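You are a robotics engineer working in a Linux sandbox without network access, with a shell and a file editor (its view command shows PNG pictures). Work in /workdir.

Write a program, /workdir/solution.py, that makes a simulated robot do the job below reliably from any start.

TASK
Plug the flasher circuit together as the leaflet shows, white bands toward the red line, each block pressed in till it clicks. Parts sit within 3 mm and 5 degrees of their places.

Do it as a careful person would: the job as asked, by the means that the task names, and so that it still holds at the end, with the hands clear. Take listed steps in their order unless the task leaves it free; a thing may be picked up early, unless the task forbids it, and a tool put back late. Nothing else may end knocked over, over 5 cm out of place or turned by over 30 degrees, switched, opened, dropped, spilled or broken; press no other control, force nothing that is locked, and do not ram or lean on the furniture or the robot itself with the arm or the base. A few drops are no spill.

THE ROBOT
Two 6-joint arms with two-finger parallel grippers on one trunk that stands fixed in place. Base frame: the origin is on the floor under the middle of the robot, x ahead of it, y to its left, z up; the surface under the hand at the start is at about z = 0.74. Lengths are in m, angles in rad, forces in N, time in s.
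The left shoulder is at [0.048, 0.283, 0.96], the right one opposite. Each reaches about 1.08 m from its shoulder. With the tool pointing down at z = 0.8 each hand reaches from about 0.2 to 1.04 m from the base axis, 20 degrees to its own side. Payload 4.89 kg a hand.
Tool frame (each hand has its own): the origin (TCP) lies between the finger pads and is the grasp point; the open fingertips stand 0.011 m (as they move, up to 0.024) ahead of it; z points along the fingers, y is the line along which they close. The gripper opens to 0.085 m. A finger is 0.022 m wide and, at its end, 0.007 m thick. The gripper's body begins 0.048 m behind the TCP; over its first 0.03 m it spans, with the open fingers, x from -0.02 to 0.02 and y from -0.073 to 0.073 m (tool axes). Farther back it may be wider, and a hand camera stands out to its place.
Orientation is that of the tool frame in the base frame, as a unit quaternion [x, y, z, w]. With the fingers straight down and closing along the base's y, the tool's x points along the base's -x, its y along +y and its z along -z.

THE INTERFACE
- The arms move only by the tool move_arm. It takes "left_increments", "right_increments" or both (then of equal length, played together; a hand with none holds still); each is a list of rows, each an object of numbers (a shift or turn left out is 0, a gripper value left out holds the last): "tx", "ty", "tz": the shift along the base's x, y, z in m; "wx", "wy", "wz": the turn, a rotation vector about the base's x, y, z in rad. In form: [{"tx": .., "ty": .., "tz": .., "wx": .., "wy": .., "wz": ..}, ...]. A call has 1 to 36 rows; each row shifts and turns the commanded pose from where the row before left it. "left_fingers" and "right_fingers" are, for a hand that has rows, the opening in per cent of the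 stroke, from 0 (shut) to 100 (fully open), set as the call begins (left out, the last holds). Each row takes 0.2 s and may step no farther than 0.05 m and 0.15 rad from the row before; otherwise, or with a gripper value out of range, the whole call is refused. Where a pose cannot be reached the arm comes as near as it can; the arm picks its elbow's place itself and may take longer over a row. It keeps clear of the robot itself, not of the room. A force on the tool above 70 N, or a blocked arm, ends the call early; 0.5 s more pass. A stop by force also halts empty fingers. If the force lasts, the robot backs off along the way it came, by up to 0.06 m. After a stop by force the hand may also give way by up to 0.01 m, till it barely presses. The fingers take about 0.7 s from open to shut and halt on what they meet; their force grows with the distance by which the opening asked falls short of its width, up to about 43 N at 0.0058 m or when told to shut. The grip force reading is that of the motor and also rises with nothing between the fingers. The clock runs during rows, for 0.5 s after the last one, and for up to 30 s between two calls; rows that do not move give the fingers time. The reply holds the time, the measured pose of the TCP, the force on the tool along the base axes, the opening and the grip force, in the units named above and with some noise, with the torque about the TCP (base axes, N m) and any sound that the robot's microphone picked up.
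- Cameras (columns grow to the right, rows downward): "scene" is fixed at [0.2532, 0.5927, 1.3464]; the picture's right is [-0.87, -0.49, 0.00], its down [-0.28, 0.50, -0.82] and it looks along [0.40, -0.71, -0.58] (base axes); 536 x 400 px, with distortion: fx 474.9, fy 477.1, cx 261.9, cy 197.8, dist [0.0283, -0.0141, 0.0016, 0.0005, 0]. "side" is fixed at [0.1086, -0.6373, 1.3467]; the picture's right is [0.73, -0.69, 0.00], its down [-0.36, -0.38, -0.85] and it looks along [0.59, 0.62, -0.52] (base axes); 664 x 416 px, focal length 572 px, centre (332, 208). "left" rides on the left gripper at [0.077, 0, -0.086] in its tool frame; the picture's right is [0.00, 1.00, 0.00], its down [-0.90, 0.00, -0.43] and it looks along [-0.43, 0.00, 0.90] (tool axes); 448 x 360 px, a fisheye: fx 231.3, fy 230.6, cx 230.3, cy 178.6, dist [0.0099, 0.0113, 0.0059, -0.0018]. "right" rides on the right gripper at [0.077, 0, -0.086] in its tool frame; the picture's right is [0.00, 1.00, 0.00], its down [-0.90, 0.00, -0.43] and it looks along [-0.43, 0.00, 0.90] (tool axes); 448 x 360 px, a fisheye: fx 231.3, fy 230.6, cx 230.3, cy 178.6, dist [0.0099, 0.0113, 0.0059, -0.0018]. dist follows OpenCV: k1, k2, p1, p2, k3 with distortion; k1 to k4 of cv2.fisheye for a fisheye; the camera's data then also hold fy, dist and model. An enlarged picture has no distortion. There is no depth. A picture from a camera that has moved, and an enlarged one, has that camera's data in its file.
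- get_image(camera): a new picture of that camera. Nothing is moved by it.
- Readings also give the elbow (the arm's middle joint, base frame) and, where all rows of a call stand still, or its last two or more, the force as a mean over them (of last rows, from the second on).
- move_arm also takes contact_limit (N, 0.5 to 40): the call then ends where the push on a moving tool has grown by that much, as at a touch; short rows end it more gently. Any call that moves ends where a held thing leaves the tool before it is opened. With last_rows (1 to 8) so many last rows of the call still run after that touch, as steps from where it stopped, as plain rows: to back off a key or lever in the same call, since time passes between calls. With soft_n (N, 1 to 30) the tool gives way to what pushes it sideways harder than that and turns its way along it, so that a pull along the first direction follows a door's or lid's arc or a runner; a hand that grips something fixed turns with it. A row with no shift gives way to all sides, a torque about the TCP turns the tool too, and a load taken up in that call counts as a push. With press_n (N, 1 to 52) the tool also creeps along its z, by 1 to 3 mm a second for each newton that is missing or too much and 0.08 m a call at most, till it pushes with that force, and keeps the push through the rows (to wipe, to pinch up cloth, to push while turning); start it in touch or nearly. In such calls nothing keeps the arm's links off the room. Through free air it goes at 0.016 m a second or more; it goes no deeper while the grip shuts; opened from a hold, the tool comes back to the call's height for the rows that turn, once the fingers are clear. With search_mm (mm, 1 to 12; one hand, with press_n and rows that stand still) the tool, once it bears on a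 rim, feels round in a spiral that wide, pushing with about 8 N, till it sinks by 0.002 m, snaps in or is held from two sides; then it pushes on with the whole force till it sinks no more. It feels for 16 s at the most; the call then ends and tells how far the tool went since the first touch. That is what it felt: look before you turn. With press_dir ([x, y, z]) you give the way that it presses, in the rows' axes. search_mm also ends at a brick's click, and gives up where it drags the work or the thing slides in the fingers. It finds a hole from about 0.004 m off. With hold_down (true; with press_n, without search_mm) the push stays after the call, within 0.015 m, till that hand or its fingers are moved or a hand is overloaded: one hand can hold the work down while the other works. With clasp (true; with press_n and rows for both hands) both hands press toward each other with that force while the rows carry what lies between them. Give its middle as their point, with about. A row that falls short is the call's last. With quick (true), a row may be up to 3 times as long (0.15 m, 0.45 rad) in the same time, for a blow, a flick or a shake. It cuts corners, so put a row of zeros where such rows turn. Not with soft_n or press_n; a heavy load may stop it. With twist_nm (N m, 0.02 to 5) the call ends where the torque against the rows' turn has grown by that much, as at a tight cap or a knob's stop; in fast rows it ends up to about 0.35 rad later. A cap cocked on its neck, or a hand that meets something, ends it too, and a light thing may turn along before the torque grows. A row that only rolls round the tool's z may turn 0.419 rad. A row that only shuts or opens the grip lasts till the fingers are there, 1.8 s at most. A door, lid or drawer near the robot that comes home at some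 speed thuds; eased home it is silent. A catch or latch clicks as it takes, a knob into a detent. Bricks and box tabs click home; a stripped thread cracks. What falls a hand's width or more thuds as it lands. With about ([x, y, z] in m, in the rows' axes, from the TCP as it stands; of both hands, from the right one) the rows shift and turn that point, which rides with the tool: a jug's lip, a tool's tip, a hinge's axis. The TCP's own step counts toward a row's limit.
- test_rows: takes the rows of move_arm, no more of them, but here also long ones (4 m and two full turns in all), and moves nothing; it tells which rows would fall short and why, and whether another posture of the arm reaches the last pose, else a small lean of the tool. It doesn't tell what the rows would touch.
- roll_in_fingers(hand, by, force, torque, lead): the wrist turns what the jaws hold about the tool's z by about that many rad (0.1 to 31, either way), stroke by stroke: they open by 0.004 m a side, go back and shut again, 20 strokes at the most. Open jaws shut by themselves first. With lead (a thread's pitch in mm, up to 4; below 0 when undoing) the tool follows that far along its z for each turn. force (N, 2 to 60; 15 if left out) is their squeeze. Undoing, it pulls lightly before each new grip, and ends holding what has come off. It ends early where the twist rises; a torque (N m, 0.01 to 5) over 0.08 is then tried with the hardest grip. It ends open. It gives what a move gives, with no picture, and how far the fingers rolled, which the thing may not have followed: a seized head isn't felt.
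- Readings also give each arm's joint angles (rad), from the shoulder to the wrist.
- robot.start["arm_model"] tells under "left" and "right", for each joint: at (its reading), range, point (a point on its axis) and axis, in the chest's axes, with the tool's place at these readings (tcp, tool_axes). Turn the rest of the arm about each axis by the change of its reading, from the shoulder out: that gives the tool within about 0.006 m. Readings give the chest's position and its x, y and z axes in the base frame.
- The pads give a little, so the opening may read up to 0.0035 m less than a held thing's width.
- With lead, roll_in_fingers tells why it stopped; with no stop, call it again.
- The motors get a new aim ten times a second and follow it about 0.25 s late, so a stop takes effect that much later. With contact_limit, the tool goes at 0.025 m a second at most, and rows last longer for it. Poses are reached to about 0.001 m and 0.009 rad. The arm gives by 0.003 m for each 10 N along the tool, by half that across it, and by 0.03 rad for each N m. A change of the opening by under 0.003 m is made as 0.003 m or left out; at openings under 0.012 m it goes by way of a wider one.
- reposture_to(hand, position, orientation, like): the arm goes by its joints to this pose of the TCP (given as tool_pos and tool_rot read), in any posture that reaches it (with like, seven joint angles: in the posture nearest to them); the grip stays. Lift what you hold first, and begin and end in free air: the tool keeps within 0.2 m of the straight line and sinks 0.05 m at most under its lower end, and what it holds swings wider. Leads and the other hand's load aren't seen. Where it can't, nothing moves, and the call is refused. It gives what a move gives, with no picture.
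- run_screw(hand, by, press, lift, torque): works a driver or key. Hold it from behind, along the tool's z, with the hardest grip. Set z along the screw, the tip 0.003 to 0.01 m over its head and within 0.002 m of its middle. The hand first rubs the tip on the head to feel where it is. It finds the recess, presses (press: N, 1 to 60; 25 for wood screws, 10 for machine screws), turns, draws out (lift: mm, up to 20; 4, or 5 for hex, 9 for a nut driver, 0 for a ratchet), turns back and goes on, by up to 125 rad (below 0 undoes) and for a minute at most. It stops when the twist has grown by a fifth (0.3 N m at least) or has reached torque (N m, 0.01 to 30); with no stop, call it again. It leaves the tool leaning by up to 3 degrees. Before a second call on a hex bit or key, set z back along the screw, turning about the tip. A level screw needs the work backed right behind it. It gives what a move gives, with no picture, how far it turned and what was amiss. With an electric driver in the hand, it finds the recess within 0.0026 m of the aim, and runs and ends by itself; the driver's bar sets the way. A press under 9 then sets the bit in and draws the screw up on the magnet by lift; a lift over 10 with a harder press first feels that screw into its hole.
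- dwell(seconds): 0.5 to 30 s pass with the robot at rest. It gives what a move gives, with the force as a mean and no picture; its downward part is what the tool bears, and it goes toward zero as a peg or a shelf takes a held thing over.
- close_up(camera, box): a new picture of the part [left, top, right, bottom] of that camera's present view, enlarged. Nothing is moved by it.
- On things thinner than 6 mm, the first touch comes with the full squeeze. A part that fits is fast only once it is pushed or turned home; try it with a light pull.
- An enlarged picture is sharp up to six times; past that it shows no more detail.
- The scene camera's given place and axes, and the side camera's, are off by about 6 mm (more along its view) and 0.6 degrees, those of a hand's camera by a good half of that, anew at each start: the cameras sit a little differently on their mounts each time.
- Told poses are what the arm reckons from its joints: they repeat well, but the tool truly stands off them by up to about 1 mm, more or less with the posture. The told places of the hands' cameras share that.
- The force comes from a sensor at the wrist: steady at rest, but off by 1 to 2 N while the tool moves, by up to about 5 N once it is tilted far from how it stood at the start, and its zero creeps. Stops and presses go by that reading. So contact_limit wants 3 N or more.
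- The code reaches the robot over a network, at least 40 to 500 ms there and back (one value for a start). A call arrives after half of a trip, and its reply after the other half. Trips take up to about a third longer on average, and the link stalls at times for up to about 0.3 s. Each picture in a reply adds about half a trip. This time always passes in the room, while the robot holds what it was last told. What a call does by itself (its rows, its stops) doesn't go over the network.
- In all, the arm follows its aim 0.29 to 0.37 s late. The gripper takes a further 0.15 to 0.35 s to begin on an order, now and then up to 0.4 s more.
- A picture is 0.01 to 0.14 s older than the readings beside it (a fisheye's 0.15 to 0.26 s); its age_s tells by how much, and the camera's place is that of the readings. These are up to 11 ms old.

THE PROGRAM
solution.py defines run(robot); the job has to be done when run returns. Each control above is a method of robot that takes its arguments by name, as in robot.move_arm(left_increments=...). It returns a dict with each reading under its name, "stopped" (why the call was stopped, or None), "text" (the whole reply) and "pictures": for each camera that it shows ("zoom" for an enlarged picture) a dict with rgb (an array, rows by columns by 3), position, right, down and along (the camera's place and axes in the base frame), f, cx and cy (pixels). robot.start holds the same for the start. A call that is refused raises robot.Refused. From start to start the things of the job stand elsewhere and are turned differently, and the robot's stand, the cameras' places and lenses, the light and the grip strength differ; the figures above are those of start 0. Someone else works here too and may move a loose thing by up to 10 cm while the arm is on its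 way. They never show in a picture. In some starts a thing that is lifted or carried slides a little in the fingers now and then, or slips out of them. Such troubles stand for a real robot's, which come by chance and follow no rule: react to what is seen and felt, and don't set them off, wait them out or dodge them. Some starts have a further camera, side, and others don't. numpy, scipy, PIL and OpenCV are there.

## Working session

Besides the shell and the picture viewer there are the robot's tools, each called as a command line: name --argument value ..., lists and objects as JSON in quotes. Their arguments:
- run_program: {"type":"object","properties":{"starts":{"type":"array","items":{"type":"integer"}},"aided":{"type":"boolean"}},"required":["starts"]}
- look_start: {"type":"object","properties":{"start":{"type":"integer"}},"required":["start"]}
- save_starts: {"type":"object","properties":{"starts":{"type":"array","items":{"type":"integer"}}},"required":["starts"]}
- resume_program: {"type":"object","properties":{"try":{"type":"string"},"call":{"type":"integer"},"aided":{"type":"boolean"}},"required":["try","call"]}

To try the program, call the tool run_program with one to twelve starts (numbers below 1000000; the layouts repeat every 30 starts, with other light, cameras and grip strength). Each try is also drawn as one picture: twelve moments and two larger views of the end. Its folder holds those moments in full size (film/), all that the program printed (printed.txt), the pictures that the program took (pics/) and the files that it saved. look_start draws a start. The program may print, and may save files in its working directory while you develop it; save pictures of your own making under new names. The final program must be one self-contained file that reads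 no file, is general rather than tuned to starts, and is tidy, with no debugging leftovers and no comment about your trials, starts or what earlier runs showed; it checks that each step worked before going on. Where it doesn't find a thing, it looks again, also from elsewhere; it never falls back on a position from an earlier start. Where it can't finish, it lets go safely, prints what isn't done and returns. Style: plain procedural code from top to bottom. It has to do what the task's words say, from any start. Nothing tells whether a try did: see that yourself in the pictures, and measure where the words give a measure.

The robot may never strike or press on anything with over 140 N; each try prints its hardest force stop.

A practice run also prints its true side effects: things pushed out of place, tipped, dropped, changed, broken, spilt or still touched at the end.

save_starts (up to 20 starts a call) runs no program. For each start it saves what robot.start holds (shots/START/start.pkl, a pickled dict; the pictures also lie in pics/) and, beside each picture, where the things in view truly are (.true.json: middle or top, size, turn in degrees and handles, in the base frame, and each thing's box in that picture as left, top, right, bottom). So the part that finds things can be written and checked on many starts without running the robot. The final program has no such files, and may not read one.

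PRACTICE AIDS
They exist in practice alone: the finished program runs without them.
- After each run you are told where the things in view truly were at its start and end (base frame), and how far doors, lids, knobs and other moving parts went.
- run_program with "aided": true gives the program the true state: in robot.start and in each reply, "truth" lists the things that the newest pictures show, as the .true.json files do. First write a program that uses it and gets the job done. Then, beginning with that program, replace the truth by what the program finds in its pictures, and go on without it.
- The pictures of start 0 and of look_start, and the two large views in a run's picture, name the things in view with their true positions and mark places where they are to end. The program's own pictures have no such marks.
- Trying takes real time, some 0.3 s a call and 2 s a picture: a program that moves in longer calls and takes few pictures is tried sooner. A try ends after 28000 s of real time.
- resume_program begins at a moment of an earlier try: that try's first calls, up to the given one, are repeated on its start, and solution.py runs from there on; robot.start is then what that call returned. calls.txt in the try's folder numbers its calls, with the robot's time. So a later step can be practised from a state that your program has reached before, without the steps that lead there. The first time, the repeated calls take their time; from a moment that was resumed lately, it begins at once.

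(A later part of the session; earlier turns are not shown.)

```bash
cd /workdir && cat src/60_handle.py src/70_main.py dev/trace.py dev/drop.py dev/build.sh dev/ed.py
```

```text
# ---------------------------------------------------------------- handling

def holding(job, load):
    return -4 * MM < width(job, load["hand"]) - grip_size(load["kind"], load["hold"]) < 2 * MM


def held_pose(job, load):
    return tool(job, load["hand"]) @ load["hold"]


def twins(kind, pose):
    """The pose and those half turns of it that leave a block's body as it is and not upside down."""
    axes = ((0, 0, 0), (1, 0, 0), (0, 1, 0), (0, 0, 1)) if kind in BANDED else ((0, 0, 0), (1, 0, 0))
    poses = [pose @ pose_of(axes=turn(np.pi * np.array(axis))) for axis in axes]
    return [twin for twin in poses if twin[2, 2] > -0.7]


def measure_held(job, load, viewer):
    """Measures with the viewer's camera how a block sits in the hand; returns whether it was seen there."""
    hand, kind, hold = load["hand"], load["kind"], load["hold"]
    if not holding(job, load):
        return False
    view = close_view(job, viewer, held_pose(job, load)[:3, 3], 0.035)
    holder = view["tool"] if viewer == hand else tool(job, hand)
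    covers = finger_boxes(holder, grip_size(kind, hold) + 2 * MM)
    if viewer == hand:
        view["fingers"] = []
    if viewer == hand and load["style"] == "top":
        # Seen end on, the block shows only its place between the pads and how far it has slid out.
        turns, sigma = [hold[:3, :3]], np.r_[0.2 * MM, 0.5 * MM, 3 * MM, np.full(3, 0.003)]
        shifts = grid([0], [0], spread(-8 * MM, 16 * MM, 0.4 * MM)) @ holder[:3, :3].T
    else:
        square = min(holds(kind, load["style"]), key=lambda other: -np.trace(other.T @ hold))[:3, :3]
        turns = [turn((0, swing, 0)) @ square for swing in spread(-0.6, 0.6, 0.06)]
        sigma = np.r_[np.full(3, 3 * MM), np.where(np.abs(square[1]) > 0.7, 0.1, 0.003)]
        shifts = image_shifts(view, holder @ hold, 12 * MM)
    flips = (0, np.pi) if kind in BANDED else (0,)
    poses = [holder @ pose_of(hold[:3, 3] * [1, 0, 1], axes @ turn(UP * flip)) for axes in turns for flip in flips]
    pose = fit_block(job, kind, [view], poses, shifts, lambda _: sigma, covers)
    if pose is not None:
        load["hold"] = np.linalg.inv(holder) @ pose
    return pose is not None


def close_on(job, load, goal):
    """Goes gently to the goal and shuts the fingers; returns whether they hold the block, else backs out."""
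    hand, start, opening = load["hand"], tool(job, load["hand"]), width(job, load["hand"])
    if not move(job, hand, goal, contact_limit=5.0) or apart(goal, tool(job, hand)) < 2 * MM:
        set_fingers(job, hand, 0)
        if holding(job, load):
            return True
        set_fingers(job, hand, max(opening, width(job, hand) + 6 * MM))
    move(job, hand, start)
    return False


def pick_up(job, block, load):
    """Measures the block from close by, closes on it and lifts it; returns whether the fingers got it."""
    hand, kind, hold = load["hand"], load["kind"], load["hold"]
    park(job, OTHER[hand])
    set_fingers(job, hand, load["opening"])
    above = backed(tool_for(block["pose"], hold), 0.045)
    if not travel(job, hand, above):
        return False
    view = close_view(job, hand, block["pose"][:3, 3], 0.035)
    views = [view, block["view"]] if block["view"]["hand"] == hand else [view]
    pose = fit_block(job, kind, views, twins(kind, block["pose"]), image_shifts(view, block["pose"], 4 * MM),
                     lambda guess: resting_sigma(guess) * 3)
    if pose is None or angle_between(pose, block["pose"]) > 0.25:
        return False
    goal = tool_for(pose, hold)
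    if goal[2, 2] < -np.cos(0.05):
        goal = tool_pose(goal[:3, 3], yaw_and_tilt(goal)[0])
    if not close_on(job, load, goal):
        return False
    forget(job, block)
    move(job, hand, backed(goal, 0.02), contact_limit=30.0)
    move(job, hand, above)
    return True


def hand_over(job, load, sockets):
    """Passes a block that is held by its ends to the other hand; returns whether that hand has it."""
    giver, taker, kind = load["hand"], OTHER[load["hand"]], load["kind"]
    settled = False
    for _ in range(4):
        hold, choice = load["hold"], choose_meeting(job, giver, kind, load["hold"], sockets)
        if choice is None or not travel(job, giver, tool_for(choice[1], hold)):
            return False
        if settled:
            break
        if not measure_held(job, load, giver):
            return False
        settled = angle_between(hold, load["hold"]) < 0.15
    taken = {"kind": kind, "hand": taker, "style": "top", "hold": choice[2]}
    goal, expected, pose = tool_for(choice[1], taken["hold"]), held_pose(job, load), None
    set_fingers(job, taker, 0.03)
    if travel(job, taker, backed(goal, 0.1)) and not move(job, taker, backed(goal, 0.05)) and holding(job, load):
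        view, sigma = close_view(job, taker, expected[:3, 3], 0.035), np.r_[np.full(3, 1.5 * MM), np.full(3, 0.01)]
        pose = fit_block(job, kind, [view], [expected], image_shifts(view, expected, 6 * MM), lambda _: sigma,
                         finger_boxes(tool(job, giver), width(job, giver)))
    if pose is None or not close_on(job, taken, tool_for(pose, taken["hold"])):
        move(job, taker, backed(tool(job, taker), 0.06))
        park(job, taker)
        return False
    set_fingers(job, giver, grip_size(kind, load["hold"]) + 14 * MM)
    move(job, giver, backed(tool(job, giver), 0.06))
    load.update(taken)
    measure_held(job, load, giver)
    park(job, giver)
    return True


def show(job, load):
    """Holds a block, gripped from the top, broadside to the other hand's camera to measure its swing."""
    hand, viewer = load["hand"], OTHER[load["hand"]]
    for _, meeting, facing, _ in meetings(job, viewer, holds(load["kind"], "ends"), [load["hold"]])[:1]:
        if holding(job, load) and travel(job, hand, tool_for(meeting, load["hold"])) and travel(job, viewer, backed(tool_for(meeting, facing), 0.06)):
            measure_held(job, load, viewer)
    park(job, viewer)


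def sight_panel(job, hand, covers=()):
    """Brings the panel's pose up to date from where the hand is; returns whether it was there."""
    view = wide_view(job, hand)
    covers = [*covers, *(box for block in known_blocks(job) for box in block_boxes(block["kind"], block["pose"]))]
    pose, agreeing, _ = refine_panel(view, job["panel"], covers=covers)
    there = agreeing > max(40, 0.55 * in_sight(view, to_base(pose, panel_probes()[0]), covers).sum())
    if there:
        job["panel"] = flat_pose(*pose[:3, 3], yaw_of(pose))
    return there


def line_up(job, load, seat):
    """Brings the pins just over their holes; returns whether the camera shows them there."""
    hand, kind = load["hand"], load["kind"]
    for tolerance in np.linspace(0.5, 1.5, 6) * MM:
        goal = tool_for(shifted(job["panel"] @ seat, UP * (PIN_LENGTH + 4 * MM)), load["hold"])
        near = apart(goal, tool(job, hand)) < 0.03 and angle_between(goal, tool(job, hand)) < 0.3
        if near:
            move(job, hand, goal)
        elif not travel(job, hand, shifted(goal, UP * 0.02)):
            return False
        if not measure_held(job, load, hand):
            return False
        if not sight_panel(job, hand, block_boxes(kind, held_pose(job, load))):
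            find_panel(job, [hand])
            continue
        error = np.linalg.inv(job["panel"] @ seat) @ held_pose(job, load)
        tips = to_base(error, np.array([0, 0, -HALF_HEIGHT - PIN_LENGTH]))
        if near and np.linalg.norm(tips[:2]) < tolerance and np.linalg.norm(rotvec(error)) < 0.03:
            return True
    return False


def press_home(job, load, seat):
    """Slides the pins in, feeling for the holes if they meet a rim, and presses; returns whether it clicked."""
    hand, home = load["hand"], tool_for(job["panel"] @ seat, load["hold"])
    move(job, hand, shifted(home, UP * 2 * MM), contact_limit=8.0)
    for push, may_feel in ((22.0, True), (30.0, False), (38.0, False)):
        on_rim = tool(job, hand)[2, 3] - home[2, 3] > 7 * MM
        if job["reading"].get("heard") or not holding(job, load) or on_rim and not may_feel:
            break
        play(job, hand, still(8), press_n=push, press_dir=[0.0, 0.0, -1.0], **({"search_mm": 4.0} if on_rim else {}))
    return "snap" in str(job["reading"].get("heard"))


def let_go(job, load):
    set_fingers(job, load["hand"], grip_size(load["kind"], load["hold"]) + 10 * MM)
    move(job, load["hand"], backed(tool(job, load["hand"]), 0.05))


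def is_seated(job, hand, kind, seat):
    """Whether the hand's camera shows, from one of three sides, such a block in the seat, the right way round."""
    home, start = job["panel"] @ seat, tool(job, hand)
    covers = [box for block in known_blocks(job) for box in block_boxes(block["kind"], block["pose"])]
    for yaw in (0, 0.8, -0.8):
        travel(job, hand, tool_pose(start[:3, 3], yaw_and_tilt(start)[0] + yaw))
        view = close_view(job, hand, home[:3, 3], 0.035)
        pose = fit_block(job, kind, [view], twins(kind, home), image_shifts(view, home, 4 * MM), resting_sigma, covers)
        if pose is not None and apart(pose, home) < 3 * MM and angle_between(home, pose) < np.radians(5):
            return True
    return False


def note_plugged(job, hand, kind, name, seat):
    """Checks a block that has clicked and notes it as plugged in, unless it is seen lying beside its socket."""
    seated = is_seated(job, hand, kind, seat)
    job["plugged"][name] = kind, seat
    if not seated:
        scan(job, hand)
        if any(apart(block["pose"], job["panel"] @ seat) < 0.06 for block in loose(job, kind)):
            del job["plugged"][name]
        else:
            print(f"{name} clicked home, but the camera could not confirm its place.")
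    return name in job["plugged"]


def plug_in(job, load, sockets):
    """Presses the held block into one of the sockets and lets go; returns whether it is home."""
    hand, kind = load["hand"], load["kind"]
    for attempt in range(3):
        if attempt > 0:
            show(job, load)
        choice = choose_seat(job, hand, kind, load["hold"], sockets)
        if choice is None or not holding(job, load):
            return False
        _, socket, seat = choice
        if line_up(job, load, seat):
            above = tool(job, hand)
            if press_home(job, load, seat):
                let_go(job, load)
                return note_plugged(job, hand, kind, socket[0], seat)
            move(job, hand, above, contact_limit=30.0)
    return False


def put_down(job, load):
    """Lays the held block on the panel's bare part, from where it can be taken anew."""
    hand, rest = load["hand"], choose_rest(job, load)
    if rest is not None and travel(job, hand, shifted(rest, UP * 0.02)):
        move(job, hand, shifted(rest, -UP * 3 * MM), contact_limit=3.0)
    let_go(job, load)


def drag_clear(job, block, shortest):
    """Slides a block to where there is room to grasp it, with the shut fingertips on it; returns whether it did."""
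    hand, slid = "left" if block["pose"][1, 3] > 0 else "right", False
    press = choose_press(job, hand, block)
    shift = None if press is None or in_holes(job, block) else choose_drag(job, hand, block, press, shortest)
    if shift is None:
        return False
    park(job, OTHER[hand])
    set_fingers(job, hand, 0)
    if travel(job, hand, shifted(press, UP * 0.015)):
        move(job, hand, shifted(press, -UP * 4 * MM), contact_limit=3.0)
        slid = apart(press, tool(job, hand)) < 3 * MM
    if slid:
        poses = [shifted(press, s * shift) for s in spread(0, 1, 3 * MM / np.linalg.norm(shift))]
        play(job, hand, still(2) + rows_along(poses) + still(1), press_n=5.0, press_dir=[0.0, 0.0, -1.0])
        block["pose"] = shifted(block["pose"], (tool(job, hand) - press)[:3, 3] * [1, 1, 0])
    else:
        job["setbacks"].append(press)
    move(job, hand, backed(tool(job, hand), 0.04))
    hover(job, hand, block["pose"][:3, 3])
    set_fingers(job, hand, 0.045)
    return slid
# ---------------------------------------------------------------- the job

def fetch(job, block, sockets):
    """Picks the block up, or slides it to a better place for the next try; returns the load or None."""
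    load, stubborn = choose_grasp(job, block, sockets), len(setbacks(job, block)) >= 2
    if (load is None or stubborn) and drag_clear(job, block, 0.0 if load is None else 0.04):
        return None
    if load is not None and pick_up(job, block, load):
        return load
    job["setbacks"].append(block["pose"] if load is None else tool_for(block["pose"], load["hold"]))
    return None


def deliver(job, load, sockets):
    """Brings a held block into one of the sockets; failing that, empties the hand and looks where the block is."""
    if load["style"] == "top":
        show(job, load)
    for _ in range(2):
        if load["style"] == "ends" and holding(job, load):
            hand_over(job, load, sockets)
    if load["style"] == "top" and plug_in(job, load, sockets):
        return
    if holding(job, load):
        put_down(job, load)
    hovering = hover(job, load["hand"], tool(job, load["hand"])[:3, 3])
    set_fingers(job, load["hand"], 0.045)
    if hovering:
        scan(job, load["hand"])


def empty(job, sockets):
    return [socket for socket in sockets if socket[0] not in job["plugged"]]


def fill(job, kind, sockets):
    """Plugs blocks of one kind into their sockets; returns whether all are filled."""
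    for _ in range(14):
        free = empty(job, sockets)
        for way in SURVEYS:
            if len(loose(job, kind)) < len(free):
                survey(job, *way)
        if not free or not loose(job, kind):
            break
        block = inspect(job, min(loose(job, kind), key=lambda block: len(setbacks(job, block)) - block["pose"][2, 3]))
        load = None if block is None else fetch(job, block, free)
        if load is not None:
            deliver(job, load, free)
    return not empty(job, sockets)


def run(robot):
    job = start_job(robot)
    if not any(find_panel(job, hands) and all(calibrate(job, hand) for hand in HANDS) for hands in (HANDS, HANDS[::-1], HANDS)):
        print("Nothing is plugged in: the panel was not found.")
        return
    for kind, sockets in LEAFLET:
        if not fill(job, kind, sockets):
            break
    for hand in HANDS:
        park(job, hand)
    missing = [socket[0] for _, sockets in LEAFLET for socket in empty(job, sockets)]
    print("Not plugged in: " + ", ".join(missing) if missing else "All blocks are plugged in.")
import pickle, time
_log={'fits':[], 'panels':[]}; _n=[0]; _J={}; _T={}
def _r(a,k=1,s=1e3): return np.round(np.asarray(a,float)*s,k).tolist()
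def _pk(v): return dict(v,rgb=v['rgb'].astype('u1'))
def _wrap(name,post):
    f=globals()[name]
    def g(*a,**k):
        r=f(*a,**k); post(r,*a,**k); return r
    globals()[name]=g
_out=open('trace.txt','w')
def _P(*a): print('[%d %.0f]'%(_n[0],_J['job']['reading']['time'] if 'job' in _J else 0),*a,file=_out,flush=True)
class _Robot:
    def __init__(s,r): s._r=r; s.start=r.start; s.Refused=r.Refused
    def __getattr__(s,n):
        f=getattr(s._r,n)
        def g(*a,**k):
            _n[0]+=1; t0=time.time(); r=f(*a,**k); _T[n]=_T.get(n,0)+time.time()-t0
            if n=='move_arm' and (r.get('stopped') or r.get('heard') or 'press_n' in k):
                h='left' if 'left_increments' in k else 'right'
                _P('  move',h,{x:y for x,y in k.items() if 'incr' not in x},r[h+'_tool_pos'],r[h+'_wrist_force'],r[h+'_gripper_width'],'heard',r.get('heard'),str(r.get('stopped'))[:110])
            return r
        return g
STATS,LAST,_cands=[],[],[]
_judge=judge_block
def judge_block(kind,pose,view,features,covers):
    r=_judge(kind,pose,view,features,covers); m=match_block(kind,pose,view,covers,0.8*MM); st=[0]
    if m is not None:
        hits=np.sum(m['weights']*np.exp(-(line_errors(m,pose)/(0.4*MM))**2)); v,so=(np.ravel(p) for p in read_features(kind,pose,view,features,covers))
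        c=v[so==(RED if kind=='lamp' else PAINT)]
        st=[r[0],hits,hits/EDGE_WEIGHTS[m['sorts']].sum(),c.mean() if len(c) else -1,v[so==PIN].mean() if (so==PIN).any() else -1]
    if _cands and _cands[-1][1] is pose: _cands[-1][0]+=r[0]
    else: _cands.append([r[0],pose,st])
    return r
def _fit(r,job,kind,views,poses,shifts,sigma,covers=()):
    import inspect as _i
    _cands.sort(key=lambda c:-c[0]); STATS[:]=_cands[0][2]; LAST[:]=[_cands[0][1],[c[0] for c in _cands]]; _cands.clear()
    who=_i.stack()[2].function
    _log['fits'].append(dict(n=_n[0],who=who,kind=kind,views=[_pk(v) for v in views[:1]],pose=LAST[0],ok=r is not None,guess=poses[len(poses)//2] if len(poses)>4 else poses[0],covers=covers))
    x=''
    if who in('pick_up','hand_over','is_seated'):
        d=np.linalg.inv(poses[0])@LAST[0]; x='d %s %s'%(_r(d[:3,3]),_r(rotvec(d),1,57.3))
    if who=='measure_held':
        hh=_i.stack()[2].frame.f_locals['holder']; d=np.linalg.inv(hh)@LAST[0]; R=d[:3,:3]@d[:3,:3].round().T; x='hold %s %s'%(_r(d[:3,3]),_r(rotvec(R),1,57.3) if abs(np.linalg.det(R)-1)<.01 else d[:3,:3].round(2).tolist())
    if who=='identify': x='%s up %s'%(_r(LAST[0][:3,3],0),_r(LAST[0][2,:3],2,1))
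    _P(' fit#%d'%(len(_log['fits'])-1),who,kind,views[0]['hand'],'ok' if r is not None else 'NO',_r(STATS,2,1),_r(LAST[1][:2],0,1),x)
_wrap('fit_block',_fit)
_wrap('has_colour',lambda r,*a:r or _P('  COLOUR False',a[1]))
_wrap('play',lambda r,*a,**k:r and 'refused' in r and _P('  REFUSED',r))
_wrap('start_job',lambda r,*a:_J.update(job=r))
_wrap('calibrate',lambda r,job,h:_P('calibrate',h,r,_r(job['panel'][:3,3]),_r(yaw_of(job['panel']),2,57.3)))
_wrap('find_panel',lambda r,job,*a:_P('find_panel',r,_r(job['panel'][:3,3])))
_wrap('survey',lambda r,job,*a:_P('survey',sorted(b['kind'] for b in job['blocks']),len(job['holders']),len(job['blocks']),round(job['front'],3),(_L:=job['furniture'].get('leaflet')) and (_r(to_base(_L[0],(5e-3-_L[1])*[1,0,1]),0).__str__().strip('[]'),_r(yaw_of(_L[0]),0,57.3))))
_wrap('choose_grasp',lambda r,*a:_P('GRASP',r and (r['kind'],r['hand'],r['style'],_r(r['hold'][:3,3]),_r(r['opening']))))
_wrap('choose_drag',lambda r,*a:_P('DRAG',r is not None and _r(r),_r(a[3][2,:3],2,1)))
_wrap('sight_panel',lambda r,job,*a:_P(' panel',r,round(_J.get('agree',0)),_J.get('vis'),_r(job['panel'][:3,3]),_r(yaw_of(job['panel']),2,57.3)))
_wrap('refine_panel',lambda r,view,*a,**k:_J.update(agree=r[1],vis=in_sight(view,to_base(r[0],panel_probes()[0]),k.get('covers',())).sum()))
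for _f in('pick_up','hand_over','line_up','put_down','close_on'):
    _wrap(_f,lambda r,job,*a,_f=_f:(_f in('put_down',) or not r) and _P(_f.upper(),r,[job['reading'][h+'_gripper_width'] for h in HANDS],[job['reading'][h+'_wrist_force'] for h in HANDS]))
_wrap('press_home',lambda r,job,load,seat:_P('PRESS',r,_r(held_pose(job,load)[:3,3]-(job['panel']@seat)[:3,3])))
_wrap('plug_in',lambda r,job,*a:_P('PLUG',r,list(job['plugged'])))
_wrap('move',lambda r,job,h,g,**k:r and 'furniture is' in r and _P('  FURNITURE',h,_r(g[:3,3])))
_wrap('travel',lambda r,job,h,g:r or _P('  TRAVEL False',h,_r(g[:3,3]),_r(tool(job,h)[:3,3])))
_wrap('inspect',lambda r,job,b:r is None and _P('INSPECT None',b['kind'],_r(b['pose'][:3,3])))
_run=run
def run(robot):
    t=time.time()
    try: _run(_Robot(robot))
    finally:
        _log['job']={k:v for k,v in _J['job'].items() if k not in('robot','blocks')}
        pickle.dump(_log,open('log.pkl','wb')); print('real',round(time.time()-t),'cpu',round(time.process_time()),'calls',_n[0],{k:round(v) for k,v in _T.items()})

import random
_dropped={}
_deliver=deliver
def deliver(job, load, sockets):
    key=(load['kind'],len(sockets))
    if key not in _dropped:
        _dropped[key]=1
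        rng=random.Random(str(key)+str(job['robot'].start['left_tool_pos']))
        hand=load['hand']; p=tool(job,hand); a=p[:3,3].copy(); c=job['panel'][:3,3]
        way=[a+s*(c-a) for s in np.linspace(0,1,200)]
        mode=rng.choice(['any','edge','edge','block'])
        t=rng.choice(way)
        if mode=='edge':
            box=rng.choice(supports(job)[:1]+[b for b in supports(job)[1:] if (b[0][1,3]-c[1])*SIDE[hand]>0])
            pts=[q for q in box_points([(box[0],np.r_[box[1][:2]+0.01,1e-4])],0.002) if abs(outline_distance(box,q))<0.01 and q[0]<c[0]+0.07 and (q[1]-c[1])*SIDE[hand]>-0.05 and q[0]>job['front']+0.12]
            if pts: t=rng.choice(pts)
        if mode=='block':
            bs=[b for b in known_blocks(job) if (b['pose'][1,3]-c[1])*SIDE[hand]>-0.05 and job['front']+0.12<b['pose'][0,3]<c[0]+0.07]
            if bs: t=rng.choice(bs)['pose'][:3,3]+[rng.uniform(-.015,.015),rng.uniform(-.015,.015),0]
        travel(job,hand,pose_of((t[0],t[1],job['table']+rng.uniform(0.10,0.13)),p[:3,:3]))
        set_fingers(job,hand,grip_size(load['kind'],load['hold'])+0.01); set_fingers(job,hand,0)
        _P('DROPPED',mode,load['kind'],_r(t,0))
    _deliver(job,load,sockets)
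_fill=fill
def fill(job,kind,sockets):
    r=_fill(job,kind,sockets)
    if not r: _P('FILL False',kind)
    return True
#!/bin/bash
cd /workdir; python3 - "$@" <<'P'
import glob,sys
parts=[open(f).read().strip('\n') for f in sorted(glob.glob('src/[0-9]*.py'))+sys.argv[1:]]
open('solution.py','w').write('\n\n\n'.join(parts)+'\n')
P
python3 -c "import ast;ast.parse(open('/workdir/solution.py').read())"
import re
def sub(path, old, new):
    s=open(path).read()
    assert s.count(old)==1, (path, s.count(old), old[:60])
    open(path,'w').write(s.replace(old,new))
def put(path, name, text):
    s=open(path).read()+'\n\nX'
    m=re.search(r'(?:@functools.cache\n)?def %s\(.*?\n\n\n(?=\S)'%name, s, re.S)
    open(path,'w').write(s.replace(m.group(0),(text.strip('\n')+'\n\n\n') if text else '')[:-1].rstrip('\n')+'\n')
def ren(old,new):
    import glob
    for f in glob.glob('/workdir/src/*.py'):
        s=open(f).read(); open(f,'w').write(s.replace(old,new))
B,C,K,S,P,H,M,T=['/workdir/'+f for f in('src/10_base.py','src/20_calib.py','src/30_blocks.py','src/40_survey.py','src/50_plan.py','src/60_handle.py','src/70_main.py','dev/trace.py')]
```

```bash
cd /workdir && cat dev/t34.py dev/lean_cases.py dev/common.py dev/sum.sh; ls runs | tail -30
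```

```text
exec(open('dev/common.py').read()); exec(open('dev/lean_cases.py').read())
from multiprocessing import Pool
cv2.setNumThreads(1)
def one(c):
    run,kind,p=c; p=np.array(p); job,L=logged(run)
    ids=[i for i,f in enumerate(L['fits']) if f['kind']==kind and f['who']=='identify' and np.linalg.norm(f['pose'][:2,3]-p[:2])<0.02][-4:]
    V={i:dict(L['fits'][i]['views'][0],rgb=L['fits'][i]['views'][0]['rgb'].astype('f4')) for i in ids}
    s=lambda i:unit(p-V[i]['pose'][:3,3])
    a,b=min(itertools.permutations(ids,2),key=lambda ab:abs(np.arccos(np.clip(s(ab[0])@s(ab[1]),-1,1))-0.36)+0.01*(ab[0]>ab[1]))
    views=[V[a],V[b]]; spot=np.r_[p[:2]+0.004,job['table']+0.015]
    if kind=='lamp': spot=np.r_[to_base(L['fits'][6]['pose'],colour_anchor(kind))[:2],spot[2]]
    t=time.time(); cov=supports(job)
    flat=best_fit(job,kind,views,resting_poses(job,kind,views[0],spot),grid(spread(-.015,.015,.00125),spread(-.015,.015,.00125),[0]),resting_sigma,cov)
    fit=fit_any_pose(job,kind,views,spot,cov)
    print(run,kind,a,b,round(np.arccos(s(a)@s(b))*57.3),'flat',round(flat['score']),round(flat['share'],2),'free',round(fit['score']),round(fit['share'],2),[int(x) for x in fit['sure']],np.round((fit['pose'][:3,3]-p)*1e3,1),fit['pose'][2,:3].round(2),round(time.time()-t),flush=True)
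    return [draw(v,kind,fit['pose'],cov)[70:-70,70:-70] for v in views]
with Pool(2) as P: ims=sum(P.map(one,CASES,1),[])
tile(ims,6,'v/a.png',1)
CASES=[('017_start60','yellow',(0.596,0.163,0.757)),('017_start72','yellow',(0.574,-0.092,0.761)),('017_start89','blue',(0.612,0.345,0.767)),('017_start89','lamp',(0.611,0.359,0.749)),
('017_start89','transistor',(0.488,0.115,0.756)),('017_start73','blue',(0.783,0.286,0.761)),('017_start73','transistor',(0.56,-0.112,0.766)),('017_start63','transistor',(0.614,-0.234,0.759))]
import sys,glob,pickle,json,time,os
src=''.join(open(f).read()+'\n\n' for f in sorted(glob.glob('/workdir/src/[0-9]*.py')))
exec(compile(src,'all_src','exec'))
np.set_printoptions(precision=4,suppress=True,linewidth=170)
def truth(s):
    T={}
    for f in glob.glob(f'/workdir/shots/{s%30}/pics/*.true.json'):
        for t in json.load(open(f))['things']: T[(t['name'],tuple(t['centre']))]=t
    return list(T.values())
def load(f):
    d=pickle.load(open(f,'rb'))
    for k in('calz','sv','z'):
        for v in d[k]: v['rgb']=v['rgb'].astype('f4')
    return d
def old_job(f):
    d=load(f)
    job={'panel':d['panel'],'calibration':{h:{'offset':np.zeros(3),'told_mount':d['mount'][h],'mount':d['mount'][h]} for h in HANDS},'white':{}}
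    for h in HANDS:
        vs=[v for v in d['calz'] if v['hand']==h]; ts=[v['tool'] for v in vs]
        P,mis=solve_calibration(job,h,vs,ts); job['panel']=P
        job['white'][h]=panel_white(place_view(job,vs[0]),P)
        print(h,P[:3,3],mis*1e3,job['calibration'][h]['mount'][:3,3]*1e3,job['calibration'][h]['offset']*1e3,job['white'][h])
    job['table']=P[2,3]-PANEL_SIZE[2]
    for k in('calz','sv','z'):
        for v in d[k]: place_view(job,v)
    return job,d
def tile(ims,n,out,sc=1):
    ims=[np.clip(i,0,255).astype('u1') for i in ims]
    if sc!=1: ims=[cv2.resize(i,None,fx=sc,fy=sc,interpolation=cv2.INTER_AREA if sc<1 else cv2.INTER_CUBIC) for i in ims]
    H=max(i.shape[0] for i in ims);W=max(i.shape[1] for i in ims)
    ims=[np.pad(i,((0,H-i.shape[0]),(0,W-i.shape[1]),(0,0))) for i in ims]
    while len(ims)%n: ims.append(ims[0]*0)
    cv2.imwrite(out,np.vstack([np.hstack(ims[i:i+n]) for i in range(0,len(ims),n)])[:,:,::-1])
def draw(view,kind,pose,covers=(),match=None,sc=1,txt=''):
    im=np.clip(view['rgb'],0,255).astype('u1').copy()
    if sc!=1: im=cv2.resize(im,None,fx=sc,fy=sc,interpolation=cv2.INTER_CUBIC)
    if pose is not None:
        p,t,n,so=visible_edges(kind,pose,view,covers)
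        for u,s in zip(project(view,to_base(pose,p)),so):
            cv2.circle(im,tuple(int(round(((a+.5)*sc-.5)*16)) for a in u),16,[(255,0,255),(0,255,255),(255,0,0),(0,255,0)][s],-1,cv2.LINE_AA,4)
    if txt: cv2.putText(im,txt,(3,16),0,0.55,(255,255,0),1,cv2.LINE_AA)
    return im
def new_job(s,run='009'):
    d=pickle.load(open(f'/workdir/runs/{run}_start{s}/data.pkl','rb'))
    for k in('sv','z'):
        for v in d[k]: v['rgb']=v['rgb'].astype('f4')
    for v in d['sv']+d['z']: place_view(d['job'],v)
    return d['job'],d
def all_jobs():
    out={}
    for s in(3,4,9,12,19,22,28,11): out[s]=new_job(s)
    for s in(0,14):
        job,d=old_job(f'/workdir/runs/008_start{s}/data.pkl'); out[s]=(job,d)
    return out
def logged(run,upto=10**9):
    L=pickle.load(open(f'/workdir/runs/{run}/log.pkl','rb')); job=L['job']; job['blocks']=[]
    for f in L['fits'][:upto]:
        if f['who']=='identify' and f['ok']: job['blocks']=[b for b in job['blocks'] if apart(b['pose'],f['pose'])>0.016]+[{'kind':f['kind'],'pose':f['pose']}]
    return job,L
def wides(run,job):
    out=[]
    job['reading']=dict(job['reading'],left_gripper_width=0.085,right_gripper_width=0.085)
    for f in sorted(glob.glob(f'/workdir/runs/{run}/pics/*_left.json')+glob.glob(f'/workdir/runs/{run}/pics/*_right.json')):
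        p=json.load(open(f)); p['rgb']=cv2.imread(f[:-5]+'.png')[:,:,::-1]
        out.append(dict(make_view(job,f.split('_')[-1][:-5],p),name=os.path.basename(f)))
    return out
#!/bin/bash
# unusual events of runs
for d in "$@"; do echo "== $d"; grep -v "identify\|panel True\|fit#.* ok \|PLUG True\|calibrate.*True\|find_panel True\|GRASP (.*'ends', \[0.0, 0.0, 18.5\], \(44\|50\).0\|GRASP (.*'top', \[0.0, 0.0, 17.5\], 30.0\|'press_n': 22.0, 'press_dir': \[0.0, 0.0, -1.0\]}.*snap\|PRESS True" $d/trace.txt | sed -e "s/'press_dir': \[0.0, 0.0, -1.0\]//" -e "s/\(survey\) .*\]/\1/" | cut -c1-${W:-150}; done
015_start31
015_start32
015_start36
015_start37
015_start38
015_start40
015_start43
015_start46
015_start47
015_start48
015_start49
015_start56
016_start60
016_start63
016_start64
016_start72
016_start73
016_start74
016_start82
016_start84
016_start85
016_start87
016_start88
016_start89
017_start60
017_start63
017_start72
017_start73
017_start87
017_start89
```

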